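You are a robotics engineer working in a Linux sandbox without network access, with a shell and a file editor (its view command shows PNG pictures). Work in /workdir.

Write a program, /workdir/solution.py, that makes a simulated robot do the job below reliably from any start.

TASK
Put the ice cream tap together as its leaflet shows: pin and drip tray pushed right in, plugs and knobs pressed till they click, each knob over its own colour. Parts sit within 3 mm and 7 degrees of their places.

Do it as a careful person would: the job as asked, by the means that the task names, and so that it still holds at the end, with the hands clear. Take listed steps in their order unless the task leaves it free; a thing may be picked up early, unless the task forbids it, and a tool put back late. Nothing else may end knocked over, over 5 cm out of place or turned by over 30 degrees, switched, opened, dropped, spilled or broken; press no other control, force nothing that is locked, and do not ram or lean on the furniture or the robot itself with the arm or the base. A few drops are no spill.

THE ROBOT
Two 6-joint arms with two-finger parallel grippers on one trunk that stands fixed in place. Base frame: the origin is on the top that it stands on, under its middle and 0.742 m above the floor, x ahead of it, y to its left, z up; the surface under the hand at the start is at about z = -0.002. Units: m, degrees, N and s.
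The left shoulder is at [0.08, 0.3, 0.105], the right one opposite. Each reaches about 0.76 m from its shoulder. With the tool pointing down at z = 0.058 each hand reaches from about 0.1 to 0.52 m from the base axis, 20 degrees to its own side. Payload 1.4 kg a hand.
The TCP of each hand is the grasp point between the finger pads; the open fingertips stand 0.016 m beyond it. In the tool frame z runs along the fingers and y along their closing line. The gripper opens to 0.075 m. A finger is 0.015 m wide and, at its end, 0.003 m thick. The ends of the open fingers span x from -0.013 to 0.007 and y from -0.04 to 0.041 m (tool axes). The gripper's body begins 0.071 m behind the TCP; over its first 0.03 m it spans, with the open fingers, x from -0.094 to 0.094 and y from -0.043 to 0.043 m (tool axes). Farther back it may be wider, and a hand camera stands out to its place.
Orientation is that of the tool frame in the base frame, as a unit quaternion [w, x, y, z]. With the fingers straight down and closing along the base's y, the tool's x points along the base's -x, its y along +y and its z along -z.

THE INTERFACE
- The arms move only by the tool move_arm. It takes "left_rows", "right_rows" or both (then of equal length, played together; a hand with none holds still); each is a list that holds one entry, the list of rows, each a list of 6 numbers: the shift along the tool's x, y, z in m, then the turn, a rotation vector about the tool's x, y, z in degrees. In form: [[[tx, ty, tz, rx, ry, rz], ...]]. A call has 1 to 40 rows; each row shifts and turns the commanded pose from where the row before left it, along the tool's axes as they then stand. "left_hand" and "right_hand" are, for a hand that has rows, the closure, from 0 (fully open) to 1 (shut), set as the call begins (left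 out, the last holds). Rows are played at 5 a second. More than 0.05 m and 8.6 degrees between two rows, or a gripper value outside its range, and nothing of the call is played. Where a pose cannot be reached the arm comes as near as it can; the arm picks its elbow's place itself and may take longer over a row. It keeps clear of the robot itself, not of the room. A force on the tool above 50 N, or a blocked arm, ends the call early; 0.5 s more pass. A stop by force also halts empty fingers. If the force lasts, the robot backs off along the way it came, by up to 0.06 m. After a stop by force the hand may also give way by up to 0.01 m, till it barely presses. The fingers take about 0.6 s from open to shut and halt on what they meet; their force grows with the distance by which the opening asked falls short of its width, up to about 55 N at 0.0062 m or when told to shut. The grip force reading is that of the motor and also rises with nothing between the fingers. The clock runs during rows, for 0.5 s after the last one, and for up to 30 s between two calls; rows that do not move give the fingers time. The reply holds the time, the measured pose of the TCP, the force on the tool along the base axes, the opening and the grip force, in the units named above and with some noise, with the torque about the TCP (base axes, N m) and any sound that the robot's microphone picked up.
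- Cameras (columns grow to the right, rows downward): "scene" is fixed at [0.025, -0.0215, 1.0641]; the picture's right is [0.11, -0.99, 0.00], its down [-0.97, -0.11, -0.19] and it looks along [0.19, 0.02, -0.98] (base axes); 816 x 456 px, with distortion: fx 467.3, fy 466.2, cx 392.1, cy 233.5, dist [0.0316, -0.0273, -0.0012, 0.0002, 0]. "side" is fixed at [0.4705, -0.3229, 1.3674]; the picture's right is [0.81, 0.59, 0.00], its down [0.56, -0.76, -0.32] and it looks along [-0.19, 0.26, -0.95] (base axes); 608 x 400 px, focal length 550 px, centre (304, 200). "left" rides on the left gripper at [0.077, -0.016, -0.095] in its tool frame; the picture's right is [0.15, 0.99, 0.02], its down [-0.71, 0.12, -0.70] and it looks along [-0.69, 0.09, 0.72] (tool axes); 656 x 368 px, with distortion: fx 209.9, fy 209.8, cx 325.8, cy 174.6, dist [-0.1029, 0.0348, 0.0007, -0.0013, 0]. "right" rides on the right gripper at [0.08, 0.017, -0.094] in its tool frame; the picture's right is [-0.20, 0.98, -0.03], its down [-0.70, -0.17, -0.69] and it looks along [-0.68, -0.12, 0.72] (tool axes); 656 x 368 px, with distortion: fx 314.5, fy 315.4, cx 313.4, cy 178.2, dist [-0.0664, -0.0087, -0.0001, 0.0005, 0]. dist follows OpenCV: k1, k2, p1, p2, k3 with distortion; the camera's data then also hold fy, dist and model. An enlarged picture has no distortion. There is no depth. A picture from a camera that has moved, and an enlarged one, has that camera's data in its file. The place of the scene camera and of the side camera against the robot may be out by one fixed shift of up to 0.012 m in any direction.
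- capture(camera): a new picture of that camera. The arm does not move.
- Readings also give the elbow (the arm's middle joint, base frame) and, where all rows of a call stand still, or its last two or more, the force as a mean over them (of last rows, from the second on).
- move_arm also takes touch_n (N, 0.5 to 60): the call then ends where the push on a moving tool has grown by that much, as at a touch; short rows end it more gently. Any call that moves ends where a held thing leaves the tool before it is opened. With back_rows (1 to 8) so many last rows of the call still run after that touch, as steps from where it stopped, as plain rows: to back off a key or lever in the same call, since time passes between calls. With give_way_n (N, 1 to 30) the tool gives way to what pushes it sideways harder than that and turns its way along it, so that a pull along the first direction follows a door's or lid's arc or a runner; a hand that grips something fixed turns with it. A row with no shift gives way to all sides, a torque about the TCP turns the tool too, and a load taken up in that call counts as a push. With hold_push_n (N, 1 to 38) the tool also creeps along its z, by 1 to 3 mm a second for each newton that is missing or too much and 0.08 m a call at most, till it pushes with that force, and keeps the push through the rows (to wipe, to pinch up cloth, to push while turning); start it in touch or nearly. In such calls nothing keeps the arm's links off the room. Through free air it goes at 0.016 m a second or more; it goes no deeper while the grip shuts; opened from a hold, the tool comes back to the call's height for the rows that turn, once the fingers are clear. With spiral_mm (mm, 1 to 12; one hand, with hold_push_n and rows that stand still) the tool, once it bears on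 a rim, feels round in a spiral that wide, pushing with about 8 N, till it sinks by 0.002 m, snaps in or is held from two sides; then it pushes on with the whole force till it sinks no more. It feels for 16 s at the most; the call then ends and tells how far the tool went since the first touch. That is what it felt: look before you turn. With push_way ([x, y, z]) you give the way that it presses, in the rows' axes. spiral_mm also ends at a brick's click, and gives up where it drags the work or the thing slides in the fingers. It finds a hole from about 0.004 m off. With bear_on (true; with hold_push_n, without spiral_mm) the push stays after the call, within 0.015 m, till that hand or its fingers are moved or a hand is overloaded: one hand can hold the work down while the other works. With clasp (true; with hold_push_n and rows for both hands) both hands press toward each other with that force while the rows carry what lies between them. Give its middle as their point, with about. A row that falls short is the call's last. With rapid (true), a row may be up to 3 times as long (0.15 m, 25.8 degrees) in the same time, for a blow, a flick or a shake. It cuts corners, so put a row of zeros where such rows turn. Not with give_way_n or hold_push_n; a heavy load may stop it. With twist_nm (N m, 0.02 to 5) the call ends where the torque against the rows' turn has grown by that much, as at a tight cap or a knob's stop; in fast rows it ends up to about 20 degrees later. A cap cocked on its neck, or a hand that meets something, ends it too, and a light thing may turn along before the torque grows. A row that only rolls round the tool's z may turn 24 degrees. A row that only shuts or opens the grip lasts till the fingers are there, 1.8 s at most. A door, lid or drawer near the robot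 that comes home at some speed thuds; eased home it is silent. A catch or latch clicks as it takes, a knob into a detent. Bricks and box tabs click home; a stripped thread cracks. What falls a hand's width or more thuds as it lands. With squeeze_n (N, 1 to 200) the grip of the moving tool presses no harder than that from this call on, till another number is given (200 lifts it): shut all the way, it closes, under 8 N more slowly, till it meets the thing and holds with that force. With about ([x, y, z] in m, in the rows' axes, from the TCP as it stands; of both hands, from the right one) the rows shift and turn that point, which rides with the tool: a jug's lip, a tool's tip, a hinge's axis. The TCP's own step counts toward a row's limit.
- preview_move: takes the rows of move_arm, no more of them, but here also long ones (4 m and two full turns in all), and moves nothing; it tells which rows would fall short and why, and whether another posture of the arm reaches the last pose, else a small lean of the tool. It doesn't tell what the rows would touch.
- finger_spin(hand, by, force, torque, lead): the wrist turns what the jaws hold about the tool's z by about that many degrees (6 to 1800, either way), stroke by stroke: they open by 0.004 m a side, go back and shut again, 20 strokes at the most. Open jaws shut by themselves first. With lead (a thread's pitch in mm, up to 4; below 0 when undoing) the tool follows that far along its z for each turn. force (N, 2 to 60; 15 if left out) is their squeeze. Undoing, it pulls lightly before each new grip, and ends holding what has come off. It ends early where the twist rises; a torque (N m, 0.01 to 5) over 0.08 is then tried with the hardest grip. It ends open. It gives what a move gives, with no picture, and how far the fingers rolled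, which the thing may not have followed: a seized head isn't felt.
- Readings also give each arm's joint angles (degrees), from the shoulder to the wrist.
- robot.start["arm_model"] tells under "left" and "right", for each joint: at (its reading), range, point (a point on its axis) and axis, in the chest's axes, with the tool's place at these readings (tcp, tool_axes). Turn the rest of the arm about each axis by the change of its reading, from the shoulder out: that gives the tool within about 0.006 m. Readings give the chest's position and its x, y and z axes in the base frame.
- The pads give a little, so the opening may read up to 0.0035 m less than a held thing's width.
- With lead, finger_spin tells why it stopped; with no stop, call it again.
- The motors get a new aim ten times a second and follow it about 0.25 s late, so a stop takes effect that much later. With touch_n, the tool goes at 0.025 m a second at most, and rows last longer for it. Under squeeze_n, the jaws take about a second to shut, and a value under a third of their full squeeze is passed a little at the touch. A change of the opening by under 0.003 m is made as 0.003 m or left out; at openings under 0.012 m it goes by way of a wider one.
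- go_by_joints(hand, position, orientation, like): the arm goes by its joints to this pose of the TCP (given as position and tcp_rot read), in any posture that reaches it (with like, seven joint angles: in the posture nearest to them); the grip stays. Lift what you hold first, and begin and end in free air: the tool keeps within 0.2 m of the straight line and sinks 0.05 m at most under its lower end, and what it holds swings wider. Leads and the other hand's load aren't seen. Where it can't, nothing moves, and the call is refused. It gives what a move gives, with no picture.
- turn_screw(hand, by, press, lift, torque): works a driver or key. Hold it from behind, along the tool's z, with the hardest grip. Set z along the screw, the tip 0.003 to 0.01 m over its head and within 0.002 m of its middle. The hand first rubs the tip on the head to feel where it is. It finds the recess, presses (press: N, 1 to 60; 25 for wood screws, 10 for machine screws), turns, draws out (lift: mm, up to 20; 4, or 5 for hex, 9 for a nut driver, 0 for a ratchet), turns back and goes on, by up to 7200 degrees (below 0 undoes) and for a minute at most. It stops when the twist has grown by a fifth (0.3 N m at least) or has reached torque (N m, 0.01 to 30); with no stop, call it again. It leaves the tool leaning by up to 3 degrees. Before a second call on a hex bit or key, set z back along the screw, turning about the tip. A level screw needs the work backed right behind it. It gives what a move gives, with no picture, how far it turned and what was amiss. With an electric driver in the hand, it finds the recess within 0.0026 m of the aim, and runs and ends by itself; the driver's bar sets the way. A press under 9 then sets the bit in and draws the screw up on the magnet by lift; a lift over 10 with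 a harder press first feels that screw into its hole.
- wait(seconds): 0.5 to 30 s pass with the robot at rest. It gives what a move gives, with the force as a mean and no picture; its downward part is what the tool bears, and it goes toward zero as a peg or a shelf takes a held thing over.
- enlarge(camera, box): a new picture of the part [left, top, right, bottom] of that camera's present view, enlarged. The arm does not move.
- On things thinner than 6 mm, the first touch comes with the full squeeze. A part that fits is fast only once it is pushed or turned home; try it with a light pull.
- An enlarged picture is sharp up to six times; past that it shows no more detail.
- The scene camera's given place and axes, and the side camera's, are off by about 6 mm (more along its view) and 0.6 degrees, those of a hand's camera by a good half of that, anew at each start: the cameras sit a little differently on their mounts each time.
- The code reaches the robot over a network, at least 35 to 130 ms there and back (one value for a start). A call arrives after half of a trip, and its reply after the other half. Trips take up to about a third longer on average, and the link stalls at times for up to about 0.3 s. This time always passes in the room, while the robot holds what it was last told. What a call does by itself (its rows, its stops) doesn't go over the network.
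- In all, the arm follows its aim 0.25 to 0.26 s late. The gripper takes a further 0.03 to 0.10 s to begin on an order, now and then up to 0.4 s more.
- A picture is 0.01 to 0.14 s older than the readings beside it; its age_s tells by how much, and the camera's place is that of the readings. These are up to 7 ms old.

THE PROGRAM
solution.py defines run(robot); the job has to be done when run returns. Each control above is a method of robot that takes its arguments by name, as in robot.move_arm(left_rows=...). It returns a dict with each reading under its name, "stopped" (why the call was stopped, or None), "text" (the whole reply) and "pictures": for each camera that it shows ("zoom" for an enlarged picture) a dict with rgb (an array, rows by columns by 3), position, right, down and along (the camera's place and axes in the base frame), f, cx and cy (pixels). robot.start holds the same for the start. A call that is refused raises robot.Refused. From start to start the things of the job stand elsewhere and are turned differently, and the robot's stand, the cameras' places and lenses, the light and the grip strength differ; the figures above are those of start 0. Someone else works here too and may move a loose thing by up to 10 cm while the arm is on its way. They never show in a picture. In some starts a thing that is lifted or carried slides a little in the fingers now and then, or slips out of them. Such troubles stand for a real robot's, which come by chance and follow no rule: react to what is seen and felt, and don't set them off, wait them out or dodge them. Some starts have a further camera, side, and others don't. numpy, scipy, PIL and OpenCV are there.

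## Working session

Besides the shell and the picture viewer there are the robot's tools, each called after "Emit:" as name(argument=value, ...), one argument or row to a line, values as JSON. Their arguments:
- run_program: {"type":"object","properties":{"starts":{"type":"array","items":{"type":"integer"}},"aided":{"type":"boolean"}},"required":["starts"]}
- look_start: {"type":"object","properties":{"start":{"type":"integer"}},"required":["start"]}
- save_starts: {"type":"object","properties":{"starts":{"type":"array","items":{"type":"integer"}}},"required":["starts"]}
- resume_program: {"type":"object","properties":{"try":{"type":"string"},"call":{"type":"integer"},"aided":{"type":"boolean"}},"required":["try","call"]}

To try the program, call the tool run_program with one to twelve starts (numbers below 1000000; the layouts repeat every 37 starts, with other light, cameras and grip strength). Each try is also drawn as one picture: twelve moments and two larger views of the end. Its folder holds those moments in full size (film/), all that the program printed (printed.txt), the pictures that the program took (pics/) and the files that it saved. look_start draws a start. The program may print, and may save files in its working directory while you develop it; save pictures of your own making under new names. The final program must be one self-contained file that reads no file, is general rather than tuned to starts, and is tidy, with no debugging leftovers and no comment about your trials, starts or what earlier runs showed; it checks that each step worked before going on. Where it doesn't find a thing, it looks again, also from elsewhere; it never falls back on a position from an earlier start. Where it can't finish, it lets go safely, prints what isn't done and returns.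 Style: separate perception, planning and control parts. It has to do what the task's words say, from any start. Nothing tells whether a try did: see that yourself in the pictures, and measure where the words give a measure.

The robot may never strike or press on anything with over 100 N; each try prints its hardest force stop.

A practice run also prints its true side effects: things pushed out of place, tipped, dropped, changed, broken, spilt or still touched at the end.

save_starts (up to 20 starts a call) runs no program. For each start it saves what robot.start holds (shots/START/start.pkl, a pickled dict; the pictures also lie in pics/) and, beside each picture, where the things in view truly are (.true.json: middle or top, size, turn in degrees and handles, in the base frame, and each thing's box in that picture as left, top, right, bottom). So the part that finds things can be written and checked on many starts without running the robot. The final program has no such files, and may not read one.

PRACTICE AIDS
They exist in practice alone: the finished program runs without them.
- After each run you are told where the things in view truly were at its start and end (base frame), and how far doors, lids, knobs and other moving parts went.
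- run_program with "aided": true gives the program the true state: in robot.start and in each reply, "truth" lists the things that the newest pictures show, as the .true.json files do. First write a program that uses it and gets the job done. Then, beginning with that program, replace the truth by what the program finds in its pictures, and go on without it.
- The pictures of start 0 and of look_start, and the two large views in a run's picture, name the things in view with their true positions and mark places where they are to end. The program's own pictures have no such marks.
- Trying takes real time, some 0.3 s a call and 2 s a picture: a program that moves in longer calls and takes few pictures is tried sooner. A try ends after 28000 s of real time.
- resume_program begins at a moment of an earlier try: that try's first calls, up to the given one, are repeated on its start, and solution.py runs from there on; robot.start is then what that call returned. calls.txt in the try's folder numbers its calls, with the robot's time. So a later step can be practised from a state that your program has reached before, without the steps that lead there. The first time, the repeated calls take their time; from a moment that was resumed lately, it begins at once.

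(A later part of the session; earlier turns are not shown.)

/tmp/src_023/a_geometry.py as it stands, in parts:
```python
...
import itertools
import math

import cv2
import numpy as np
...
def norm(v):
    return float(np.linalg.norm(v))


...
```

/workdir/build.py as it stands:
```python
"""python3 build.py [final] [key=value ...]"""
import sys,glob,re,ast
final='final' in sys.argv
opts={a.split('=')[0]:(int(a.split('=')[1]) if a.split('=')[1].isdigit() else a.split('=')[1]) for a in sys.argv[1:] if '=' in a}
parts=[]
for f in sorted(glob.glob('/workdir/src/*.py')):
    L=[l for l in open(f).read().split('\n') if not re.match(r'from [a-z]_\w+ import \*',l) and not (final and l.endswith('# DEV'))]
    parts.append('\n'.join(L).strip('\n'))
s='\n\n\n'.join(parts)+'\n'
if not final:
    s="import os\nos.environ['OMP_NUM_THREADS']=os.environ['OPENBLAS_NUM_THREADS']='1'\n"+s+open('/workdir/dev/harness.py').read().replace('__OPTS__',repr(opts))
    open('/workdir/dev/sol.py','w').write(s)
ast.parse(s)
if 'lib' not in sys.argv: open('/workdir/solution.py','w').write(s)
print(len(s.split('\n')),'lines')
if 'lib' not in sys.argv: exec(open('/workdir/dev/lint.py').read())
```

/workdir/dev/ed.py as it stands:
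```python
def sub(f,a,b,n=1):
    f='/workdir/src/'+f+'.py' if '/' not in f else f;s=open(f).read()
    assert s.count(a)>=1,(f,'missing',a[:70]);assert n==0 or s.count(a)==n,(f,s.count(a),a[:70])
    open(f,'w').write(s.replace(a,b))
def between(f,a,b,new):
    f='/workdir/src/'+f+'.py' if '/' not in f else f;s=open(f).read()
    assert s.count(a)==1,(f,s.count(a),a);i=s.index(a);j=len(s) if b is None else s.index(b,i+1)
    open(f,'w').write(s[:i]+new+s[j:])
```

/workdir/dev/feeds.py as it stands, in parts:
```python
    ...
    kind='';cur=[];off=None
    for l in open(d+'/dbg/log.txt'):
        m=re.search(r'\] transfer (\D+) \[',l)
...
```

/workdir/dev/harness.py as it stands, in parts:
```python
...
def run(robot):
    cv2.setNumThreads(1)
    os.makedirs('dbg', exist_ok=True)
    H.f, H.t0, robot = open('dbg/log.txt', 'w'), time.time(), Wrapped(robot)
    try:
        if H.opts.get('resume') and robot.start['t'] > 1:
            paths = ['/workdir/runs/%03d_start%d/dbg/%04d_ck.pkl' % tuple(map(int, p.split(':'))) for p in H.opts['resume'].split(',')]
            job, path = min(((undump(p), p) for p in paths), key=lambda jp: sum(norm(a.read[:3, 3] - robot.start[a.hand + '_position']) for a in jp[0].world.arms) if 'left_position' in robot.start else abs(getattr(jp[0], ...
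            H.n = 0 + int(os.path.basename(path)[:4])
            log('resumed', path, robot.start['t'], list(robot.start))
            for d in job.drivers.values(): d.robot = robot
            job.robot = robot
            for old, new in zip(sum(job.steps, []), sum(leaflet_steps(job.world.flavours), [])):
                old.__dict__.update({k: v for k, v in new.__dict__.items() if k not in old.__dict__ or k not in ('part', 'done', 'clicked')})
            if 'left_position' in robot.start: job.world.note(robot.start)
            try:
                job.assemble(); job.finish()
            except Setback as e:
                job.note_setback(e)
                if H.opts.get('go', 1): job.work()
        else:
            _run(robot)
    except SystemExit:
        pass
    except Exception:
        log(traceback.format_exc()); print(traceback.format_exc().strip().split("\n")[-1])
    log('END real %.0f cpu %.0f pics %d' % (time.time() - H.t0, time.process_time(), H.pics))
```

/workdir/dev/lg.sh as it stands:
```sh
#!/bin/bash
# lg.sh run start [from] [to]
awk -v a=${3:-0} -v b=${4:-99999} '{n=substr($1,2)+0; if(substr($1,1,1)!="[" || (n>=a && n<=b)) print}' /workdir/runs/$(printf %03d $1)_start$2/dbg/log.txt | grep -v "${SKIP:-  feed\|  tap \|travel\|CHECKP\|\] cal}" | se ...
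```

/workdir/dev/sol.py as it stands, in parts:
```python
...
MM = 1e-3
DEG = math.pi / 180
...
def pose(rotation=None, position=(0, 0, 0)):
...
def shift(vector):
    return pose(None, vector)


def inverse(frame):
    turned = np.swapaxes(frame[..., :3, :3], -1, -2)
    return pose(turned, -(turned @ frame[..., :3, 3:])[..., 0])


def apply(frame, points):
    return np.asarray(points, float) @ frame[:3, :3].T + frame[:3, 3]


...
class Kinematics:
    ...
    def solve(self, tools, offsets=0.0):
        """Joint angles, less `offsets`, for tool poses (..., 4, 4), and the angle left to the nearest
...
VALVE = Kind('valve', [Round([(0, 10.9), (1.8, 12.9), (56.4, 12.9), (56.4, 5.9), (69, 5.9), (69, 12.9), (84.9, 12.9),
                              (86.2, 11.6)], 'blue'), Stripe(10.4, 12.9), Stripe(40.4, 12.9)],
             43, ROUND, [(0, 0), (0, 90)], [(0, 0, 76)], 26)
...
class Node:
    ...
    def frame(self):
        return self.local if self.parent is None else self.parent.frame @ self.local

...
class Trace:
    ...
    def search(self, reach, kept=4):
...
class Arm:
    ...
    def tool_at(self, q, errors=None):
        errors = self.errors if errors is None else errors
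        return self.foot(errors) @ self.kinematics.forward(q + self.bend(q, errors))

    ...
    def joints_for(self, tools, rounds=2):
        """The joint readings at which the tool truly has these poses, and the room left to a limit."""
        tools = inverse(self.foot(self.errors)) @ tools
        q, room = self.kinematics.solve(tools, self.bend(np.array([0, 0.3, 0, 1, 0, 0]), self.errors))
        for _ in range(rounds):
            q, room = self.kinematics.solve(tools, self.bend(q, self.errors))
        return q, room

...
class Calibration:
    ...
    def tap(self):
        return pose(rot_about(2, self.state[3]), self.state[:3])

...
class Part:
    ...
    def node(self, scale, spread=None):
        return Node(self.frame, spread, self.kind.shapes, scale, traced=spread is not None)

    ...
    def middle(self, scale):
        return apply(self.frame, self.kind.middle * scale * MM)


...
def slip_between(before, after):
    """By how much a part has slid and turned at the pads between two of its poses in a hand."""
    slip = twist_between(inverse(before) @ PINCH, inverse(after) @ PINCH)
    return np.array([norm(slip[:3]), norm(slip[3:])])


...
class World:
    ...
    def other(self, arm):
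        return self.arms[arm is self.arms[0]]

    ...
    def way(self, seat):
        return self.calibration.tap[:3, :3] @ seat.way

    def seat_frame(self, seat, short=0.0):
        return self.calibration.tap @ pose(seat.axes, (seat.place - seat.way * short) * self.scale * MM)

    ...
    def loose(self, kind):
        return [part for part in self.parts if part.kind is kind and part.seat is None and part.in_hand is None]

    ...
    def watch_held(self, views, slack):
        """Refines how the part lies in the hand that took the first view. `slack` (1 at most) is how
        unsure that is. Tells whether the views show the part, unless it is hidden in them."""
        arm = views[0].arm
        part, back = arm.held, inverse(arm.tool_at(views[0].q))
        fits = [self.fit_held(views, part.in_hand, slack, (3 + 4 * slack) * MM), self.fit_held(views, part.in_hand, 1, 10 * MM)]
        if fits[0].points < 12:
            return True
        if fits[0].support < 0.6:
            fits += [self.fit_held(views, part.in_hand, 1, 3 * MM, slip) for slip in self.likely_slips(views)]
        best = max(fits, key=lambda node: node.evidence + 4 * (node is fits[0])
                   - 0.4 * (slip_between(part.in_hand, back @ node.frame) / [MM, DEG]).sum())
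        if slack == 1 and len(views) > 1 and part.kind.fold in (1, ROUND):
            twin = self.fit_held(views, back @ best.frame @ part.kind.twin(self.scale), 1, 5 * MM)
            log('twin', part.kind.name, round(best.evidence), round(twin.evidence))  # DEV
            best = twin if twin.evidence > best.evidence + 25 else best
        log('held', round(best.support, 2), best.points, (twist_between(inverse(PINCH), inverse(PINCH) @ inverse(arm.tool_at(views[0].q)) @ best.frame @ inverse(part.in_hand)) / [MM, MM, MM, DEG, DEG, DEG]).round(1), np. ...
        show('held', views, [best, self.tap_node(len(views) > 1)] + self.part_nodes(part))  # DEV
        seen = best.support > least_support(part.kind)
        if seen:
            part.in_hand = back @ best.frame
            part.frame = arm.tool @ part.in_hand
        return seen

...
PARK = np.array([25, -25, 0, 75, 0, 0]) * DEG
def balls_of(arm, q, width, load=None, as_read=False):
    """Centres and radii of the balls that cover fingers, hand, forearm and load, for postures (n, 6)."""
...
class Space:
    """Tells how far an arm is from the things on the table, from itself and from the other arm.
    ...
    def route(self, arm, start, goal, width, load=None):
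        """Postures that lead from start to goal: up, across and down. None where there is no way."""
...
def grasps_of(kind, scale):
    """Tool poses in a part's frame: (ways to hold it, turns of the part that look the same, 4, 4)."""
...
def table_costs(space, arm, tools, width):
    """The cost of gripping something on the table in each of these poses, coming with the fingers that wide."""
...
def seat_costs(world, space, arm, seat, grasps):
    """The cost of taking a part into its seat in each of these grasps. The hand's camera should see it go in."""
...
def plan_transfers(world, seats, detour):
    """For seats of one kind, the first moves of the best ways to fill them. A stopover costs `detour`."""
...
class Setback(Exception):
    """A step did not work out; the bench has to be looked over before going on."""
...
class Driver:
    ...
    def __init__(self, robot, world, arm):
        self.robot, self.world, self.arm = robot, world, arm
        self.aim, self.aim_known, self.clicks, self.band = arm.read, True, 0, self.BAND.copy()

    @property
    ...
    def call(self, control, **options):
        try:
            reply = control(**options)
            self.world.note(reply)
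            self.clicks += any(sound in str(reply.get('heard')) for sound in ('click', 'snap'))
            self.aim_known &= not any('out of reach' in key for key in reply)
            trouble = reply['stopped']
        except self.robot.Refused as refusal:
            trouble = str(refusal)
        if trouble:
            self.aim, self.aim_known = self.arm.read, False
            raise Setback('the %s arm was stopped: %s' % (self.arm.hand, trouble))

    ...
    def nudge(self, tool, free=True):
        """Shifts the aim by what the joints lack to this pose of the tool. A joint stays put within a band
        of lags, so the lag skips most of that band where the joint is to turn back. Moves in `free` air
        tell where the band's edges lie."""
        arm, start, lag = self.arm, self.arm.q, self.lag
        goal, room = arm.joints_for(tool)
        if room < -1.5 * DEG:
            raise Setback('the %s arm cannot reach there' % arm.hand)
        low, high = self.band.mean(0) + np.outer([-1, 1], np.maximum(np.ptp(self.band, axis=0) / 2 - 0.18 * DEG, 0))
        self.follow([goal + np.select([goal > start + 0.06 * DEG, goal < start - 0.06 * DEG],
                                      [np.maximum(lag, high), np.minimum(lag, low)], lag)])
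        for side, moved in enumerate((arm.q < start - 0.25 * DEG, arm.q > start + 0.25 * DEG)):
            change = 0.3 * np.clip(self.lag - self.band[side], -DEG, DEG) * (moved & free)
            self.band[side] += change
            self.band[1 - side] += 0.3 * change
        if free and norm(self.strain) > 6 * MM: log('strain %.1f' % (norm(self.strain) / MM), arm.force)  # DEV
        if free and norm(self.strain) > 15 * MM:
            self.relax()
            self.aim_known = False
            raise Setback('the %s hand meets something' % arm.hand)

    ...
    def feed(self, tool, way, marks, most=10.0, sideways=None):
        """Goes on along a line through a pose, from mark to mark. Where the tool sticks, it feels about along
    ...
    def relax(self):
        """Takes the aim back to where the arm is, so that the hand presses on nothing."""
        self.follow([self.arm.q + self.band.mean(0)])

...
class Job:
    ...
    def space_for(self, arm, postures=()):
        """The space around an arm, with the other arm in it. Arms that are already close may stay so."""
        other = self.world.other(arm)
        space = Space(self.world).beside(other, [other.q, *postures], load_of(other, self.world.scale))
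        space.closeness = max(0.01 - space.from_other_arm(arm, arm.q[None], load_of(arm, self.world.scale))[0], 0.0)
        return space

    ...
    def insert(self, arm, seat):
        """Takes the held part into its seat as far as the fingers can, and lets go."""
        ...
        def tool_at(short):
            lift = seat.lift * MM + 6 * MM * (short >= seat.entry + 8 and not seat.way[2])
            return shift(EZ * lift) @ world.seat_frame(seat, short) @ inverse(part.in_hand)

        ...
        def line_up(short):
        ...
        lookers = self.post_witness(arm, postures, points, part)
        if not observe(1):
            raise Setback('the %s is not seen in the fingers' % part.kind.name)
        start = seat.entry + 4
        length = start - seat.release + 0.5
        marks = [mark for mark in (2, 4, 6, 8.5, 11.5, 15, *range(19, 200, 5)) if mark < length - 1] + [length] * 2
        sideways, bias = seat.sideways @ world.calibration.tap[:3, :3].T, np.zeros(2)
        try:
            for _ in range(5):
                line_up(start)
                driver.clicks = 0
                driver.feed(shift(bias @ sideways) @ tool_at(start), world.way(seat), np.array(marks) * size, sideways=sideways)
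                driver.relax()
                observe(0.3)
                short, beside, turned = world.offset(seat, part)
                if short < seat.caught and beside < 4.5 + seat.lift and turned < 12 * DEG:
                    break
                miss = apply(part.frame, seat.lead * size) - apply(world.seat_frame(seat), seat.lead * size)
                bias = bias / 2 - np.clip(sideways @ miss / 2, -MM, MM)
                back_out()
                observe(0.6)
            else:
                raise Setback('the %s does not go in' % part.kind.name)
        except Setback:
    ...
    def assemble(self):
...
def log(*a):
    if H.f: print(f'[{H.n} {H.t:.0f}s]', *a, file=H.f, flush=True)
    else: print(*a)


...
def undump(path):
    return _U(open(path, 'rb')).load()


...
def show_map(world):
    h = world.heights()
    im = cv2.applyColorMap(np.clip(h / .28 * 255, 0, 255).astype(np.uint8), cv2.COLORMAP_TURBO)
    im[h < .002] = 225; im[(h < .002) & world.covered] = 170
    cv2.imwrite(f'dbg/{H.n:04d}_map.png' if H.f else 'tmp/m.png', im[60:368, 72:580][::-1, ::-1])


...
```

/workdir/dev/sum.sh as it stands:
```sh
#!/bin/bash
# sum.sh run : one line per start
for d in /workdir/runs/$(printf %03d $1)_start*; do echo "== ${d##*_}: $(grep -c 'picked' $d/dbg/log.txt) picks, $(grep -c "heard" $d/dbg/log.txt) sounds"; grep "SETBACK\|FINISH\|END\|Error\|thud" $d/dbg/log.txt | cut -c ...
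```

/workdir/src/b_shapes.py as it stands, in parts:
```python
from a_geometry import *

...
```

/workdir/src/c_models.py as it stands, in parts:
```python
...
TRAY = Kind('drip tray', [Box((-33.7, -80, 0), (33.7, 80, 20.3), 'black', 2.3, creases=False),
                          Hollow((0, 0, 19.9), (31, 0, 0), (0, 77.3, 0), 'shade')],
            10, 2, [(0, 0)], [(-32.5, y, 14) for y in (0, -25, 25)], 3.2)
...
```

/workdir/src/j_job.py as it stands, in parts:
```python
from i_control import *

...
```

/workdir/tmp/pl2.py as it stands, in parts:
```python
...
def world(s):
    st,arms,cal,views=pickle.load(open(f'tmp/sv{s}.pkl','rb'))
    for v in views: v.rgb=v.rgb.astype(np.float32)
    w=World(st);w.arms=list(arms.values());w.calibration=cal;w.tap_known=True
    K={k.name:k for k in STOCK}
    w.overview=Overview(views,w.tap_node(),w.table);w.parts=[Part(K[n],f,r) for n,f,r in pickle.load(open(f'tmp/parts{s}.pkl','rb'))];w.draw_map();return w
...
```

```bash
cd /workdir && cp /tmp/src_023/{b_shapes,c_models}.py src/ && python3 - <<'EOF'
import sys; sys.path.insert(0,'dev')
from ed import *
sub('g_world','''        best = max(fits, key=lambda node: node.evidence + 4 * (node is fits[0])
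                   - 0.4 * (slip_between(part.in_hand, back @ node.frame) / [MM, DEG]).sum())''',
'''        doubt = 1.5 if part.kind is TRAY else 0.4
        best = max(fits, key=lambda node: node.evidence + 4 * (node is fits[0])
                   - doubt * (slip_between(part.in_hand, back @ node.frame) / [MM, DEG]).sum())''')
sub('j_job','''            for _ in range(5):
                line_up(start)
                driver.clicks = 0
                driver.feed(shift(bias @ sideways) @ tool_at(start), world.way(seat), np.array(marks) * size, sideways=sideways)''',
'''            for aside in np.array([0, 2.5, -2.5, 5, -5]) * MM * (part.kind is TRAY):
                line_up(start)
                driver.clicks, line = 0, shift((bias + [aside, 0]) @ sideways) @ tool_at(start)
                driver.feed(line, world.way(seat), np.array(marks) * size, sideways=sideways)''')
sub('j_job',"beside < 4.5 + seat.lift and turned < 12","beside < 4.5 + seat.lift ** 2 and turned < 12")
EOF
python3 build.py lib; dev/lg.sh 23 16 335 372 | cut -c1-220; grep -n "^36[3-5] " runs/023_start16/dbg/calls.txt | cut -c1-900; SKIP="  feed" dev/lg.sh 23 16 358 366
```

```text
2977 lines
[336 542s] seated 0.64 53 [1.54 0.086 0.215]
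[344 551s] press 6.0 [-5.5 3.4 1.2] [0.2 1.1 -5.7] [-0.2 0.2 0. ]
[345 552s] press 12.0 [-3.6 2.6 7.6] [0. 2.2 -7.2] [-0.3 0.6 -0. ]
[346 553s] press 18.0 [-2.7 2.3 15.7] [-1.1 2.6 -9. ] [-0.2 0.9 -0. ]
[347 555s] press 24.0 [-2.3 2.5 22.1] [-1.8 4.4 -12.3] [-0.3 1.5 -0.1]
[348 556s] !! move_arm {'heard': 'snap'}
[348 556s] press 30.0 [-2.9 -0.1 27. ] [-2.1 4.4 -18.7] [-0.2 1.8 0. ]
[353 561s] seated 0.57 51 [0.236 0.015 0.027]
[353 561s] transfer lever [-33. -55. 114.6] right 2.1 lean -30 None
[358 576s] recognise lever 0.68 1.0 [0.155 -0.222 0.006] (0.63, ([3. , -1.1, 1.2, -0. , -0.1, 0.1]))
[364 584s] strain 25.2 [0.7 -3.5 8.7]
[365 585s] !! move_arm {'stopped': 'stopped in row 4 (right hand): the arm was blocked (forearm on something outside); the commanded pose is now the measured one', 'stops
[365 585s] SETBACK the right arm was stopped: stopped in row 4 (right hand): the arm was blocked (forearm on something outside); the commanded pose is now the measured on
[366 586s] !! move_arm {'stops so far': 1}
[367 587s] !! move_arm {'stops so far': 1}
[368 590s] !! move_arm {'stops so far': 1}
[369 591s] !! go_by_joints {'stops so far': 1}
[369 591s] renewed True [-0.1 -0.62 -0.49 0.22 0.22 -0.13]
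[370 594s] !! move_arm {'stops so far': 1}
[371 599s] !! move_arm {'stops so far': 1}
363:363 move_arm t: 582.4 | left_position: [0.2718, 0.3972, 0.2918] | left_tcp_rot: [0.343, -0.2, 0.915, 0.073] | left_force: [1.5, -0.5, 1.2] | left_torque: [0.02, -0.06, -0.01] | left_width: 0.0 | left_finger_force: 40.9 | left_joint angles: [-25.0, -24.4, 0.0, 89.8, 73.6, 89.5, -0.3] | left_elbow: [-0.021, 0.262, 0.345] | right_position: [0.1745, -0.2106, 0.0382] | right_tcp_rot: [-0.209, -0.262, 0.942, -0.028] | right_force: [-0.8, -2.1, 8.2] | right_torque: [0.01, -0.12, 0.04] | right_width: 0.031 | right_finger_force: 0.1 | right_joint angles: [33.1, 9.6, 0.0, 124.1, 70.3, 85.9, 1.2] | right_elbow: [0.1141, -0.2649, 0.3651] | right joints allow a turn about the tool's z of: [120.0, -120.0] | the right forearm leant on something, up to 23 N | chest position: [-0.0001, -0.0, 0.1051] | chest axes: [[1.0, 0.0, 0.0002], [0.0, 1.0, 0.0], [-0.0002, 0.0, 1.0]]
364:364 move_arm t: 583.8 | left_position: [0.2718, 0.3972, 0.2918] | left_tcp_rot: [0.343, -0.2, 0.915, 0.073] | left_force: [1.0, 0.7, 1.2] | left_torque: [0.05, -0.05, -0.04] | left_width: 0.0 | left_finger_force: 40.6 | left_joint angles: [-25.0, -24.4, 0.0, 89.8, 73.6, 89.5, -0.3] | left_elbow: [-0.021, 0.262, 0.345] | right_position: [0.1714, -0.2132, 0.0368] | right_tcp_rot: [-0.221, -0.26, 0.939, -0.033] | right_force: [0.7, -3.5, 8.7] | right_torque: [0.17, -0.16, -0.06] | right_width: 0.031 | right_finger_force: 0.0 | right_joint angles: [32.9, 10.4, 0.0, 124.5, 70.7, 86.0, 1.1] | right_elbow: [0.1172, -0.263, 0.3649] | right joints allow a turn about the tool's z of: [120.0, -120.0] | the right forearm leant on something, up to 29 N | chest position: [-0.0001, -0.0, 0.1051] | chest axes: [[1.0, 0.0, 0.0002], [0.0, 1.0, -0.0001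], [-0.0002, 0.0001, 1.0]]
365:365 move_arm t: 585.0 | left_position: [0.2722, 0.3968, 0.2919] | left_tcp_rot: [0.343, -0.198, 0.915, 0.071] | left_force: [0.8, -0.3, -1.8] | left_torque: [0.01, 0.03, 0.03] | left_width: 0.0 | left_finger_force: 40.3 | left_joint angles: [-25.0, -24.4, 0.0, 89.8, 73.6, 89.4, -0.3] | left_elbow: [-0.0211, 0.2621, 0.3461] | right_position: [0.1741, -0.2136, 0.0397] | right_tcp_rot: [-0.214, -0.257, 0.942, -0.032] | right_force: [-0.4, 0.0, -0.3] | right_torque: [-0.03, 0.02, 0.03] | right_width: 0.031 | right_finger_force: 0.0 | right_joint angles: [32.5, 9.7, 0.0, 124.1, 71.0, 86.3, 1.2] | right_elbow: [0.1141, -0.2649, 0.365] | right joints allow a turn about the tool's z of: [120.0, -120.0] | the right forearm leant on something, up to 30 N | chest position: [-0.0001, -0.0, 0.1051] | chest axes: [[1.0, 0.0, 0.0], [0.0, 1.0, 0.0], [0.0, 0.0, 1.0]] | stops so far: 1 | stopped in ro
[358 576s] recognise lever 0.68 1.0 [0.155 -0.222 0.006] (0.63, ([3. , -1.1, 1.2, -0. , -0.1, 0.1]))
[364 584s] strain 25.2 [0.7 -3.5 8.7]
[365 585s] !! move_arm {'stopped': 'stopped in row 4 (right hand): the arm was blocked (forearm on something outside); the commanded pose is now the measured one', 'stops
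[365 585s] SETBACK the right arm was stopped: stopped in row 4 (right hand): the arm was blocked (forearm on something outside); the commanded pose is now the measured on
[366 586s] !! move_arm {'stops so far': 1}
```

```bash
cd /workdir && dev/sum.sh 23 | cut -c1-150 | grep -v END
```

```text
== start15: 15 picks, 5 sounds
[420 645s] SETBACK no free way for the left arm
[979 1473s] FINISH []
== start16: 13 picks, 5 sounds
[365 585s] SETBACK the right arm was stopped: stopped in row 4 (right hand): the arm was blocked (forearm on something outside); the commanded pose is
[947 1454s] FINISH []
== start17: 15 picks, 5 sounds
[699 1064s] SETBACK the cocoa knob is not where it was
[1042 1610s] FINISH []
== start18: 18 picks, 5 sounds
[1004 1477s] SETBACK the drip tray keeps slipping in the fingers
[1157 1734s] FINISH []
== start3: 17 picks, 5 sounds
[729 1050s] SETBACK the cocoa knob is not where it was
[798 1194s] SETBACK the cocoa knob cannot be seated as it is held
[1175 1741s] FINISH []
== start37: 13 picks, 5 sounds
[909 1390s] FINISH []
== start38: 14 picks, 5 sounds
[177 348s] SETBACK a part is not in sight
[1042 1686s] FINISH []
== start43: 16 picks, 5 sounds
[353 602s] SETBACK the plug keeps slipping in the fingers
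[1185 1834s] SETBACK the drip tray does not go in
[1334 2098s] FINISH []
== start46: 16 picks, 5 sounds
[1051 1652s] FINISH []
== start47: 17 picks, 5 sounds
[1016 1586s] FINISH []
== start51: 15 picks, 5 sounds
[161 292s] SETBACK the valve cannot be brought to its seat
[354 646s] SETBACK the plug cannot be seated as it is held
[910 1557s] SETBACK the cocoa knob does not go in
[1254 2068s] FINISH []
== start56: 19 picks, 5 sounds
[955 1463s] SETBACK the right arm was stopped: stopped in row 4 (right hand): the held thing left the tool; the commanded pose is now the measured one
[1131 1799s] SETBACK the drip tray does not go in
[1324 2165s] SETBACK the drip tray does not go in
[1515 2506s] SETBACK the drip tray does not go in
[1536 2543s] FINISH ['drip tray']
```

```bash
cd /workdir && for f in runs/02[0-3]_start*/dbg/calls.txt; do n=$(grep -c "leant" $f); [ $n -gt 0 ] && echo "${f:5:12} $n: $(grep "leant" $f | sed 's/ move_arm.*| the \(left\|right\)/ \1/; s/| chest pos.*//; s/ leant on//; s/, up to//' | head -4 | tr '\n' ';')"; done; cat runs/02[0-3]_start*/dbg/calls.txt | tr '|' '\n' | grep -v "^ *\(left\|right\)_\|^ *chest\|^[0-9]* \|joints allow" | sed 's/[-0-9.]\+/N/g' | cut -c1-150 | sort | uniq -c | sort -rn | head -20
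cat > dev/t_gap.py <<'EOF'
import sys,glob,re
sys.path.insert(0,'/workdir/dev')
from sol import *
run,hand=sys.argv[1],sys.argv[2]
L=open(f'runs/{run}/dbg/calls.txt').readlines()
for n in map(int,sys.argv[3:]):
    job=undump([p for p in sorted(glob.glob(f'runs/{run}/dbg/*_ck.pkl')) if int(os.path.basename(p)[:4])<=n][-1]); w=job.world; arm=[x for x in w.arms if x.hand==hand][0]
    l=[l for l in L if l.startswith('%d '%n)][0]
    g=lambda k: np.array(eval(re.search(hand+'_'+k+r': (\[[^\]]*\])',l).group(1)))
    a,x,y,z=g('tcp_rot'); q=arm.kinematics.solve(pose(Rotation.from_quat([x,y,z,a]).as_matrix(),g('position')))[0]
    c,r=balls_of(arm,q[None],0.03); d,i=Space(w).tree.query(c[0]); d=d-r
    print(n,(q/DEG).round(),'motor, wrist, forearm',(d[-7:]/MM).round(),'hand',(d[:-7].min()/MM).round(),'at',(apply(inverse(w.calibration.tap),Space(w).tree.data[i[-7]])/MM).round())
EOF
python3 dev/t_gap.py 023_start16 right 362 363 364; python3 dev/t_gap.py 023_start56 right 1051 1236 1426
```

```text
022_start5/d 5: 905 right forearm something 5 N ;906 right forearm something 7 N ;907 right forearm something 8 N ;908 right forearm something 9 N ;
023_start16/ 4: 362 right forearm something 12 N ;363 right forearm something 23 N ;364 right forearm something 29 N ;365 right forearm something 30 N ;
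023_start56/ 125: 1045 right forearm something 4 N ;1046 right forearm something 7 N ;1047 right forearm something 8 N ;1048 right forearm something 10 N ;
362 [33. 10. 33. 73.  4.  1.] motor, wrist, forearm [ -4.  28.  68. 118. 172. 211. 230.] hand 8.0 at [-26. -69. 125.]
363 [33. 10. 34. 70.  4.  1.] motor, wrist, forearm [ -5.  26.  65. 116. 171. 210. 230.] hand 8.0 at [-23. -69. 125.]
364 [33. 11. 34. 71.  4.  1.] motor, wrist, forearm [ -8.  24.  60. 112. 167. 209. 230.] hand 8.0 at [-26. -69. 125.]
1051 [  4.  -3.  41.  49. -12. -93.] motor, wrist, forearm [-14.  27.  45. 107. 169. 207. 207.] hand -1.0 at [-43.  65. 188.]Traceback (most recent call last):
  File "/workdir/dev/t_gap.py", line 10, in <module>
    a,x,y,z=g('tcp_rot'); q=arm.kinematics.solve(pose(Rotation.from_quat([x,y,z,a]).as_matrix(),g('position')))[0]
            ~^^^^^^^^^^^
  File "/workdir/dev/t_gap.py", line 9, in <lambda>
    g=lambda k: np.array(eval(re.search(hand+'_'+k+r': (\[[^\]]*\])',l).group(1)))
                              ^^^^^^^^^^^^^^^^^^^^^^^^^^^^^^^^^^^^^^^^^^^^^^^
AttributeError: 'NoneType' object has no attribute 'group'
```

```bash
cd /workdir && head -30 src/a_geometry.py | grep -n import; python3 - <<'EOF'
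import sys; sys.path.insert(0,'dev')
from ed import *
sub('a_geometry','import math\n','import math\nimport re\n')
sub('i_control','''        self.aim, self.aim_known, self.clicks, self.band = arm.read, True, 0, self.BAND.copy()
''','''        self.aim, self.aim_known, self.band = arm.read, True, self.BAND.copy()
        self.clicks, self.leaning = 0, 0
''')
sub('i_control','''            self.aim_known &= not any(''','''            self.leaning = max(map(int, re.findall(r'leant on [^|\\n]*?up to (\\d+)', reply['text'])), default=0)
            self.aim_known &= not any(''')
sub('i_control','''        arm, start, lag = self.arm, self.arm.q, self.lag
''','''        arm, start, lag, leaning = self.arm, self.arm.q, self.lag, self.leaning
''')
sub('i_control','''        if free and norm(self.strain) > 15 * MM:
            self.relax()
            self.aim_known = False
            raise Setback('the %s hand meets something' % arm.hand)''','''        if (free and norm(self.strain) > 15 * MM) or self.leaning > leaning + 2:
            self.relax()
            self.aim_known = False
            raise Setback('the %s arm meets something' % arm.hand)''')
EOF
sed -i "s/for d in job.drivers.values(): d.robot = robot/for d in job.drivers.values(): d.robot = robot; d.leaning = 0/" dev/harness.py; python3 build.py lib
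W=130; export W; dev/lg.sh 23 15 385 421 | grep -v settled; echo; dev/lg.sh 23 51 140 162 | grep -v settled| tail -6;  dev/lg.sh 23 51 215 235 | head -5; echo;  dev/lg.sh 23 51 325 355 | grep -v settled; echo; dev/lg.sh 23 38 170 178 | tail -3; dev/lg.sh 23 38 0 260 | grep "stock\|recog"
```

```text
1:import contextlib
2:import copy
3:import functools
4:import itertools
5:import math
7:import cv2
8:import numpy as np
9:from scipy import ndimage
10:from scipy.optimize import least_squares, linear_sum_assignment
11:from scipy.sparse.csgraph import dijkstra
12:from scipy.spatial import cKDTree
13:from scipy.spatial.transform import Rotation
2980 lines
[390 611s] twin lever 213 105
[390 611s] held 0.71 134 [-0.1 0.1 0.4 -0.3 0.1 -0.2] [213. 213.]
[390 611s] offset [40.7 1.402 0.894]
[398 618s] held 0.71 132 [-0. -0.1 0. 0.1 -0.1 0.5] [212. 218.]
[398 618s] offset [29.271 1.004 0.506]
[411 630s] held 0.7 78 [-0.1 -0. -0.3 -0. 0.3 -0.2] [139. 140.]
[411 630s] offset [-0.644 0.462 0.485]
[418 636s] seated 0.66 100 [-0.491 0.044 0.697]
[418 636s] transfer lever [-33. 0. 114.6] left 2.9 lean 45 None
[420 645s] SETBACK no free way for the left arm

[154 285s] held 0.6 40 [-0.2 -0.1 -0.1 -0.2 1.2 0.1] [47. 53. 53. 11. -62. -74. -33.]
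[154 285s] offset [-0.616 1.524 1.268]
[161 292s] seated 0.58 57 [-0.78 0.057 0.261]
[161 292s] SETBACK the valve cannot be brought to its seat
[220 425s] seated 0.66 69 [-0.476 0.514 0.245]
[220 425s] checked valve True True True
[222 425s] seated 0.69 66 [-0.404 0.064 0.066]
[222 425s] checked valve True True True
[222 425s] stock [('valve', 0.79), ('valve', 0.8), ('drip ', 0.9), ('valve', 0.76), ('plug', 0.73), ('plug', 0.72), ('vanil', 0.59

[326 615s] seated 0.61 46 [1.649 0.106 0.261]
[334 623s] press 6.0 [-5.2 0.1 3.7] [-0.9 -0.4 -6.7] [-0. -0.1 0.1]
[335 625s] press 12.0 [-4.8 -1.2 8.9] [-1.6 -0.7 -8.3] [-0.2 0.5 0.2]
[336 626s] press 18.0 [-2.3 -0.3 15.3] [-2.6 -0.6 -9.8] [-0.4 0.8 0.2]
[337 627s] !! move_arm {'heard': 'snap'}
[337 627s] press 24.0 [-1.7 -0.5 20.3] [-3.8 -0.8 -13.7] [-0.4 1.3 0.1]
[342 632s] seated 0.61 43 [0.339 0.086 0.119]
[342 632s] transfer plug [40. 55. 92.3] left 4.3 lean -50 None
[345 636s] recognise plug 0.64 0.1 [0.281 0.025 0.007] (0.64, ([0. , 2.3, -2.7, 0.8, -0. , -0.1]))
[351 644s] picked plug miss 1.1 width 19.9
[354 646s] held 0.63 46 [-3.1 0. 2.8 0. 14.6 0. ] [9. 18. 30. 19. -12. -18. -17.]
[354 646s] SETBACK the plug cannot be seated as it is held

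[170 340s] offset [-0.89 0.429 0.126]
[177 348s] seated 0.61 51 [-0.833 0.089 0.433]
[177 348s] SETBACK a part is not in sight
[56 127s] stock [('drip ', 0.82), ('valve', 0.77), ('valve', 0.67), ('plug', 0.62), ('plug', 0.6), ('vanil', 0.43), ('berry', 0.67
[60 165s] recognise vanilla knob 0.64 0.0 [0.369 0.286 0.006] (0.44, ([-0.8, 0.4, 2.9, 0.4, -0.1, 0. ]))
[64 176s] recognise lever 0.51 1.0 [0.3 0.331 0.005] (0.24, ([3.8, 1.9, 0.2, 0.2, 0.1, -0.6]))
[69 192s] recognise valve 0.25 1.0 [0.156 0.24 0.036] None
[73 202s] recognise valve 0.18 0.0 [0.287 -0.339 0.005] None
[77 214s] recognise valve 0.16 0.0 [0.327 -0.318 0.006] None
[81 222s] recognise valve 0.11 -0.0 [0.376 -0.359 0.005] None
[83 227s] recognise valve 0.66 1.0 [0.15 0.127 0.036] (0.66, ([0.7, -0.9, 0.3, 0. , -0. , -0.1]))
[132 294s] recognise valve 0.72 1.0 [0.165 0.246 0.036] (0.7, ([0.6, 0.6, 0.5, 0.1, -0. , -4. ]))
[232 468s] stock [('valve', 0.67), ('valve', 0.77), ('drip ', 0.82), ('valve', 0.63), ('plug', 0.66), ('plug', 0.58), ('vanil', 0.
[236 507s] recognise vanilla knob 0.64 0.0 [0.37 0.289 0.007] (0.42, ([-0.6, -1.3, 2.4, -0.6, -0.1, -0. ]))
[240 517s] recognise lever 0.61 1.0 [0.301 0.33 0.006] (0.37, ([1. , 3.2, 0.6, 0.1, -0.1, 0.3]))
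[242 526s] recognise valve 0.59 1.0 [0.528 0.332 0.037] (0.59, ([-1.9, -1.9, 0.4, 0.1, -0.1, -0.2]))
```

```bash
cd /workdir && cat dev/t_way.py | head -40; python3 dev/t_way.py runs/023_start15/dbg/0418_ck.pkl 2>&1 | tail -20 | cut -c1-200
```

```text
import sys,glob
sys.path.insert(0,'/workdir/dev')
from sol import *
import sol
for p in sys.argv[1:]:
    job=undump(p); w=job.world
    class Stop(Exception): pass
    def reach(arm,tools,width=None):
        postures,room=arm.joints_for(np.array(tools)); print(p,arm.hand,(arm.q/DEG).round(),(postures/DEG).round(),room/DEG,np.array(tools)[:,:3,3])
        o=w.other(arm); o.q=PARK*o.mirror
        sp=job.space_for(arm)
        for q in (arm.q,postures[0]):
            up=sp.climb(arm,q,width,None); print('climb',len(up),(up[-1]/DEG).round(),(sp.cruising_gaps(arm,up,width,None)/MM).round(),(sp.gaps(arm,up,width,None)/MM).round())
        r=sp.route(arm,arm.q,postures[0],width); print(r and [len(x) for x in r], sp.from_other_arm(arm,postures,None))
        show_map(w)
        raise Stop
    job.reach=reach
    sol.checkpoint=lambda j:None
    try: job.assemble()
    except Stop: pass
transfer lever [-33.    0.  114.6] left 2.9 lean 45 None
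runs/023_start15/dbg/0418_ck.pkl left [-44.  27. -33.  81.  -4.  14.] [[-84.  14.  12.  28.  -8.   9.]
 [-84.  12.  20.  13. -10.   8.]
 [-84.  17.  23.   4. -10.   8.]] [33.347 37.24  39.069] [[ 0.092 -0.134  0.08 ]
 [ 0.09  -0.154  0.08 ]
 [ 0.089 -0.161  0.041]]
climb 4 [-44.  25. -40.  84.  -5.  14.] [ 5.  7. 19. 33.] [ 5.  7. 19. 33.]
climb 15 [-84.  21. -46.  76.  -8.  10.] [-7.  8. 12. 10.  9. 10.  8.  7.  8. 10.  8.  9. 11. 14. 23.] [14. 14. 12. 10.  9. 10.  8.  7.  8. 10.  8.  9. 11. 14. 23.]
[3, 13, 2] [0.014 0.011 0.011]
```

```bash
cd /workdir && cat > dev/t_reg.py <<'EOF'
import sys,glob
sys.path.insert(0,'/workdir/dev')
from sol import *
import sol
cv2.setNumThreads(1)
class Stop(Exception): pass
sol.checkpoint=lambda j:None
lines=[]
sol.log=lambda *a: lines.append(a)
for d in sorted(glob.glob(sys.argv[1]))[int(sys.argv[2])::2]:
  old={int(l.split()[0][1:]):l for l in reversed(open(d+'/dbg/log.txt').readlines()) if '] transfer' in l}
  for p in sorted(glob.glob(d+'/dbg/*_ck.pkl')):
    job=undump(p); w=job.world; lines.clear(); n=int(os.path.basename(p)[:4])
    def reach(arm,tools,width=None):
        postures,room=arm.joints_for(np.array(tools))
        o=w.other(arm); o.q=PARK*o.mirror
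        raise Stop('ok' if job.space_for(arm).route(arm,PARK*arm.mirror,postures[0],width) else 'NOROUTE')
    job.reach=reach
    try: job.assemble()
    except (Stop,Setback) as e: r=str(e)
    t=[a for a in lines if a[0]=='transfer']
    m=n in old and re.search(r'(left|right) ([\d.]+) lean (-?\d+) (None)?',old[n])
    print(p[5:-7].replace('/dbg',''),r,t and (t[0][1],t[0][3],float(t[0][4]),t[0][6],bool(t[0][7])),m and m.groups(),'WORSE'*bool(t and m and t[0][4]>float(m[2])+1),flush=True)
EOF
(timeout 560 python3 dev/t_reg.py 'runs/023_*' 0 > tmp/a.txt 2>&1 & timeout 560 python3 dev/t_reg.py 'runs/023_*' 1 > tmp/b.txt 2>&1; wait); cat tmp/a.txt tmp/b.txt | wc -l; cat tmp/a.txt tmp/b.txt | grep -v " ok " ; grep -h WORSE tmp/a.txt tmp/b.txt; grep -h "56.*drip" tmp/[ab].txt
```

```text
254
023_start38/0177 a part is not in sight [] False 
023_start51/0161 the valve cannot be brought to its seat [] False 
023_start56/1391 ok ('drip tray', 'right', 3.2, 40, False) ('right', '1.6', '20', 'None') WORSE
023_start56/0939 ok ('drip tray', 'right', 0.6, 0, False) ('right', '0.6', '0', 'None') 
023_start56/1013 ok ('drip tray', 'right', 2.2, -20, False) ('right', '2.1', '-10', 'None') 
023_start56/1198 ok ('drip tray', 'right', 1.3, -20, False) ('right', '0.9', '30', 'None') 
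023_start56/1391 ok ('drip tray', 'right', 3.2, 40, False) ('right', '1.6', '20', 'None') WORSE
```

```bash
cd /workdir && cat > /tmp/x.py <<'EOF'
import sys,glob
sys.path.insert(0,'/workdir/dev')
from sol import *
ims=[]
for p in ('0161','0222'):
    job=undump(f'runs/023_start51/dbg/{p}_ck.pkl'); w=job.world
    seats=[s for s in job.steps[0] if not s.done]; print([s.place for s in seats],[x.middle(w.scale) for x in w.loose(VALVE)],w.calibration.tap[:3,3])
    g=grasps_of(VALVE,w.scale); part=w.loose(VALVE)[0]
    for arm in w.arms: print(arm.hand,seat_costs(w,Space(w,part),arm,seats[0],g).min(),table_costs(Space(w,part),arm,part.frame@g,.046).min())
    show_map(w); ims.append(cv2.imread('tmp/m.png'))
cv2.imwrite('tmp/m.png',np.hstack(ims))
job=undump(f'runs/023_start56/dbg/0939_ck.pkl'); w=job.world; seat=job.steps[-1][0]
t=plan_transfers(w,[seat],2.5)[0]; q=t.arm.joints_for(w.seat_frame(seat,42)@t.grasp)[0]
for tool in w.seat_frame(seat,42)@TRAY.turns@t.grasp:
    q=t.arm.joints_for(tool)[0]
    c,r=balls_of(t.arm,q[None],0.003); d,i=Space(w,t.part).tree.query(c[0]); print((q/DEG).round(),((d-r)[-7:]/MM).round())
EOF
python3 /tmp/x.py
```

```text
[array([ 0. , 55. , 62.6])] [array([ 0.281, -0.419,  0.037])] [ 0.403 -0.138 -0.004]
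left 2.125658975788668 inf
right 0.6966568441422927 infTraceback (most recent call last):
  File "/tmp/x.py", line 6, in <module>
    job=undump(f'runs/023_start51/dbg/{p}_ck.pkl'); w=job.world
  File "/workdir/dev/sol.py", line 2884, in undump
    return _U(open(path, 'rb')).load()
              ~~~~^^^^^^^^^^^^
FileNotFoundError: [Errno 2] No such file or directory: 'runs/023_start51/dbg/0222_ck.pkl'
```

View /workdir/tmp/m.png

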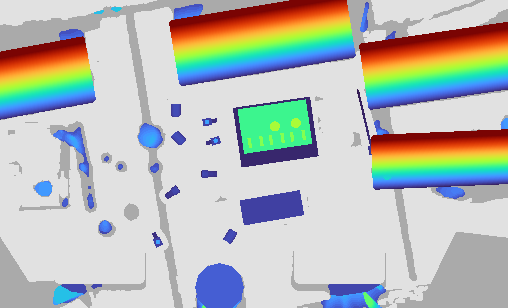

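```bash
cd /workdir && sed -n '/^LEAFLET/,/def leads/p' src/f_table.py | sed -n '/^class Overview/,$p'; grep -n "^LEAFLET" -A3 src/f_table.py
```

```text
class Overview:
    """What a set of views says about each place on the table."""

    def __init__(self, views, tap, table):
        self.views, self.table, self.blockers = views, table, [tap]
        self.small = [cv2.resize(view.rgb, None, fx=0.5, fy=0.5, interpolation=cv2.INTER_AREA) for view in views]
        self.clear = [self.unblocked(view, small) for view, small in zip(views, self.small)]
        self.agreement, self.surface = self.sweep()
        cells = np.argwhere((self.agreement > 0.22) & ~footprint(apply(tap.frame, skin_of(tap.shapes) * MM), 0.03))
        cloud = place_of(cells, table) + EZ * self.surface[tuple(cells.T)][:, None]
        self.boards = find_boards(cloud, table, tap.frame)
        for board in self.boards:
            face = np.vstack([board[0], board[1, ::-1]]) / MM
            self.blockers.append(Node(np.eye(4), shapes=[Prism(face, face - 5 * EZ, None)], traced=False))
        self.clear = [self.unblocked(view, small) for view, small in zip(views, self.small)]
        self.plain = [self.plain_grey(small) * clear for small, clear in zip(self.small, self.clear)]
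        self.seen, votes = self.count(self.clear, 0), self.count(self.plain, 0)
        bare = ndimage.binary_opening((votes >= 1) & (votes >= 0.26 * self.seen), disc(1.5))
        labels, _ = ndimage.label(bare)
        self.bare = bare & (np.bincount(labels.ravel())[labels] * CELL ** 2 > 0.07 ** 2)

    def unblocked(self, view, small):
        coarse = np.moveaxis(np.mgrid[2:view.size[1]:4, 2:view.size[0]:4], 0, -1)[..., ::-1]
        rays = view.rays(coarse).reshape(-1, 3)
        clear = np.isinf(first_hit(view.gripper + self.blockers, view.camera.frame[:3, 3], rays)) & (rays[:, 2] < -0.3)
        return cv2.erode(cv2.resize(clear.reshape(coarse.shape[:2]).astype(np.uint8), small.shape[1::-1]), disc(3.2))

    @staticmethod
    def plain_grey(small):
        smooth, grey = cv2.GaussianBlur(small, (0, 0), 0.6), small.mean(2)
        slope = np.hypot(*(cv2.Sobel(np.log(smooth + 20), -1, k, 1 - k) for k in (0, 1))).max(2) / 8
        plain = (slope < 0.028) & (np.linalg.norm(tint_of(smooth), axis=2) < 0.15) & (grey > 0.4 * np.percentile(grey, 70))
        return cv2.morphologyEx(plain.astype(np.uint8), cv2.MORPH_OPEN, disc(3.2))

    def count(self, images, height):
        return sum(from_above(view, image, self.table + height) for view, image in zip(self.views, images))

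    def sweep(self):
        """For each place, how well the views' fine detail agrees at the best height, and that height."""
        details = []
        for small, clear in zip(self.small, self.clear):
            logs = np.log(small + 30)
            detail = cv2.GaussianBlur(logs, (0, 0), 0.7) - cv2.GaussianBlur(logs, (0, 0), 2.25)
            detail /= np.sqrt(cv2.GaussianBlur((detail ** 2).sum(2), (0, 0), 2.5) + 0.03 ** 2)[..., None]
            details.append(np.dstack([detail * clear[..., None], clear]).astype(np.float32))
        best, surface = np.zeros((2,) + MAP_SHAPE, np.float32)
        for height in np.arange(0, 0.22, 0.004):
            total, squares = np.zeros((2,) + MAP_SHAPE + (4,), np.float32)
            for view, detail in zip(self.views, details):
                laid = from_above(view, detail, self.table + height)
                total += laid
                cv2.accumulateSquare(laid, squares)
            pairs = total * total - squares
            score = cv2.blur(cv2.transform(pairs, np.float32([[1, 1, 1, 0]])) / (pairs[..., 3] + 6), (7, 7))
            surface[score > best] = height
            best = np.maximum(best, score)
        return best, surface

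    def hull(self, tables):
        """For each place, the height of the lowest line of sight over it to one of these pixels."""
        heights = np.full(MAP_SHAPE, 0.12, np.float32)
        for height in np.arange(0.115, 0, -0.005):
            heights[self.count(tables, height) >= 1] = height
        return heights

    def heights(self, explained):
        """How high the things may be that are not explained: each no higher than the lowest line of
        sight over it to bare table. Shadows and tape hide no more table than they cover, and are left
        out. Also gives the places that are not bare."""
        onto_bare = [self.bare[cell_of(view.on_level(np.moveaxis(np.indices(clear.shape), 0, -1)[..., ::-1] * 2 + 0.5,
                                                     self.table))] * clear for view, clear in zip(self.views, self.clear)]
        heights = self.hull([cv2.dilate(plain * bare, disc(1)) for plain, bare in zip(self.plain, onto_bare)])
        clutter = ndimage.binary_opening(~self.bare & ~explained & (self.seen >= 2), disc(2.3))
        breadth = cv2.dilate(ndimage.distance_transform_edt(clutter).astype(np.float32) * CELL, disc(10))
        relief = cv2.dilate(cv2.blur((heights - self.hull(onto_bare)) * clutter, (5, 5)), disc(10))
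        self.relief = relief  # DEV
        heights = np.minimum(heights, 3.5 * breadth - 0.015) * ((relief > 0.007) | (breadth > 0.028))
        heights = np.maximum(heights, self.surface * (self.agreement > 0.4))
        heights = cv2.medianBlur((heights * clutter * (heights > 0.021)).astype(np.float32), 5)
        for board in self.boards:
            cells = np.argwhere(footprint(board.reshape(4, 3), 5 * MM))
            rise = (board[1, 0] - board[0, 0]) * [1, 1, 0]
            heights[tuple(cells.T)] = 0.02 + LEAFLET_HEIGHT * (place_of(cells, 0) - board[0, 0]) @ rise / (rise @ rise)
        return heights, ~(self.bare | explained)

    @staticmethod
    def glitter(small):
        logs = np.log(small.mean(2) + 20)
        detail = cv2.blur(np.abs(logs - cv2.GaussianBlur(logs, (0, 0), 2)), (5, 5))
        return ramp(detail, 0.015, 0.06) * ramp(np.linalg.norm(tint_of(small), axis=2), 0.3, 0.15)

    def share(self, test, heights):
        """The share of views in which each place passes a test, at each of these heights."""
        images = [(test(small) * clear).astype(np.float32) for small, clear in zip(self.small, self.clear)]
        return np.array([self.count(images, z) / (self.count(self.clear, z) + 0.7) for z in heights])

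    def leads(self, kind, taken):
8:LEAFLET_WIDTH, LEAFLET_HEIGHT = 0.43, 0.28
9-
10-
11-def cell_of(points):
```

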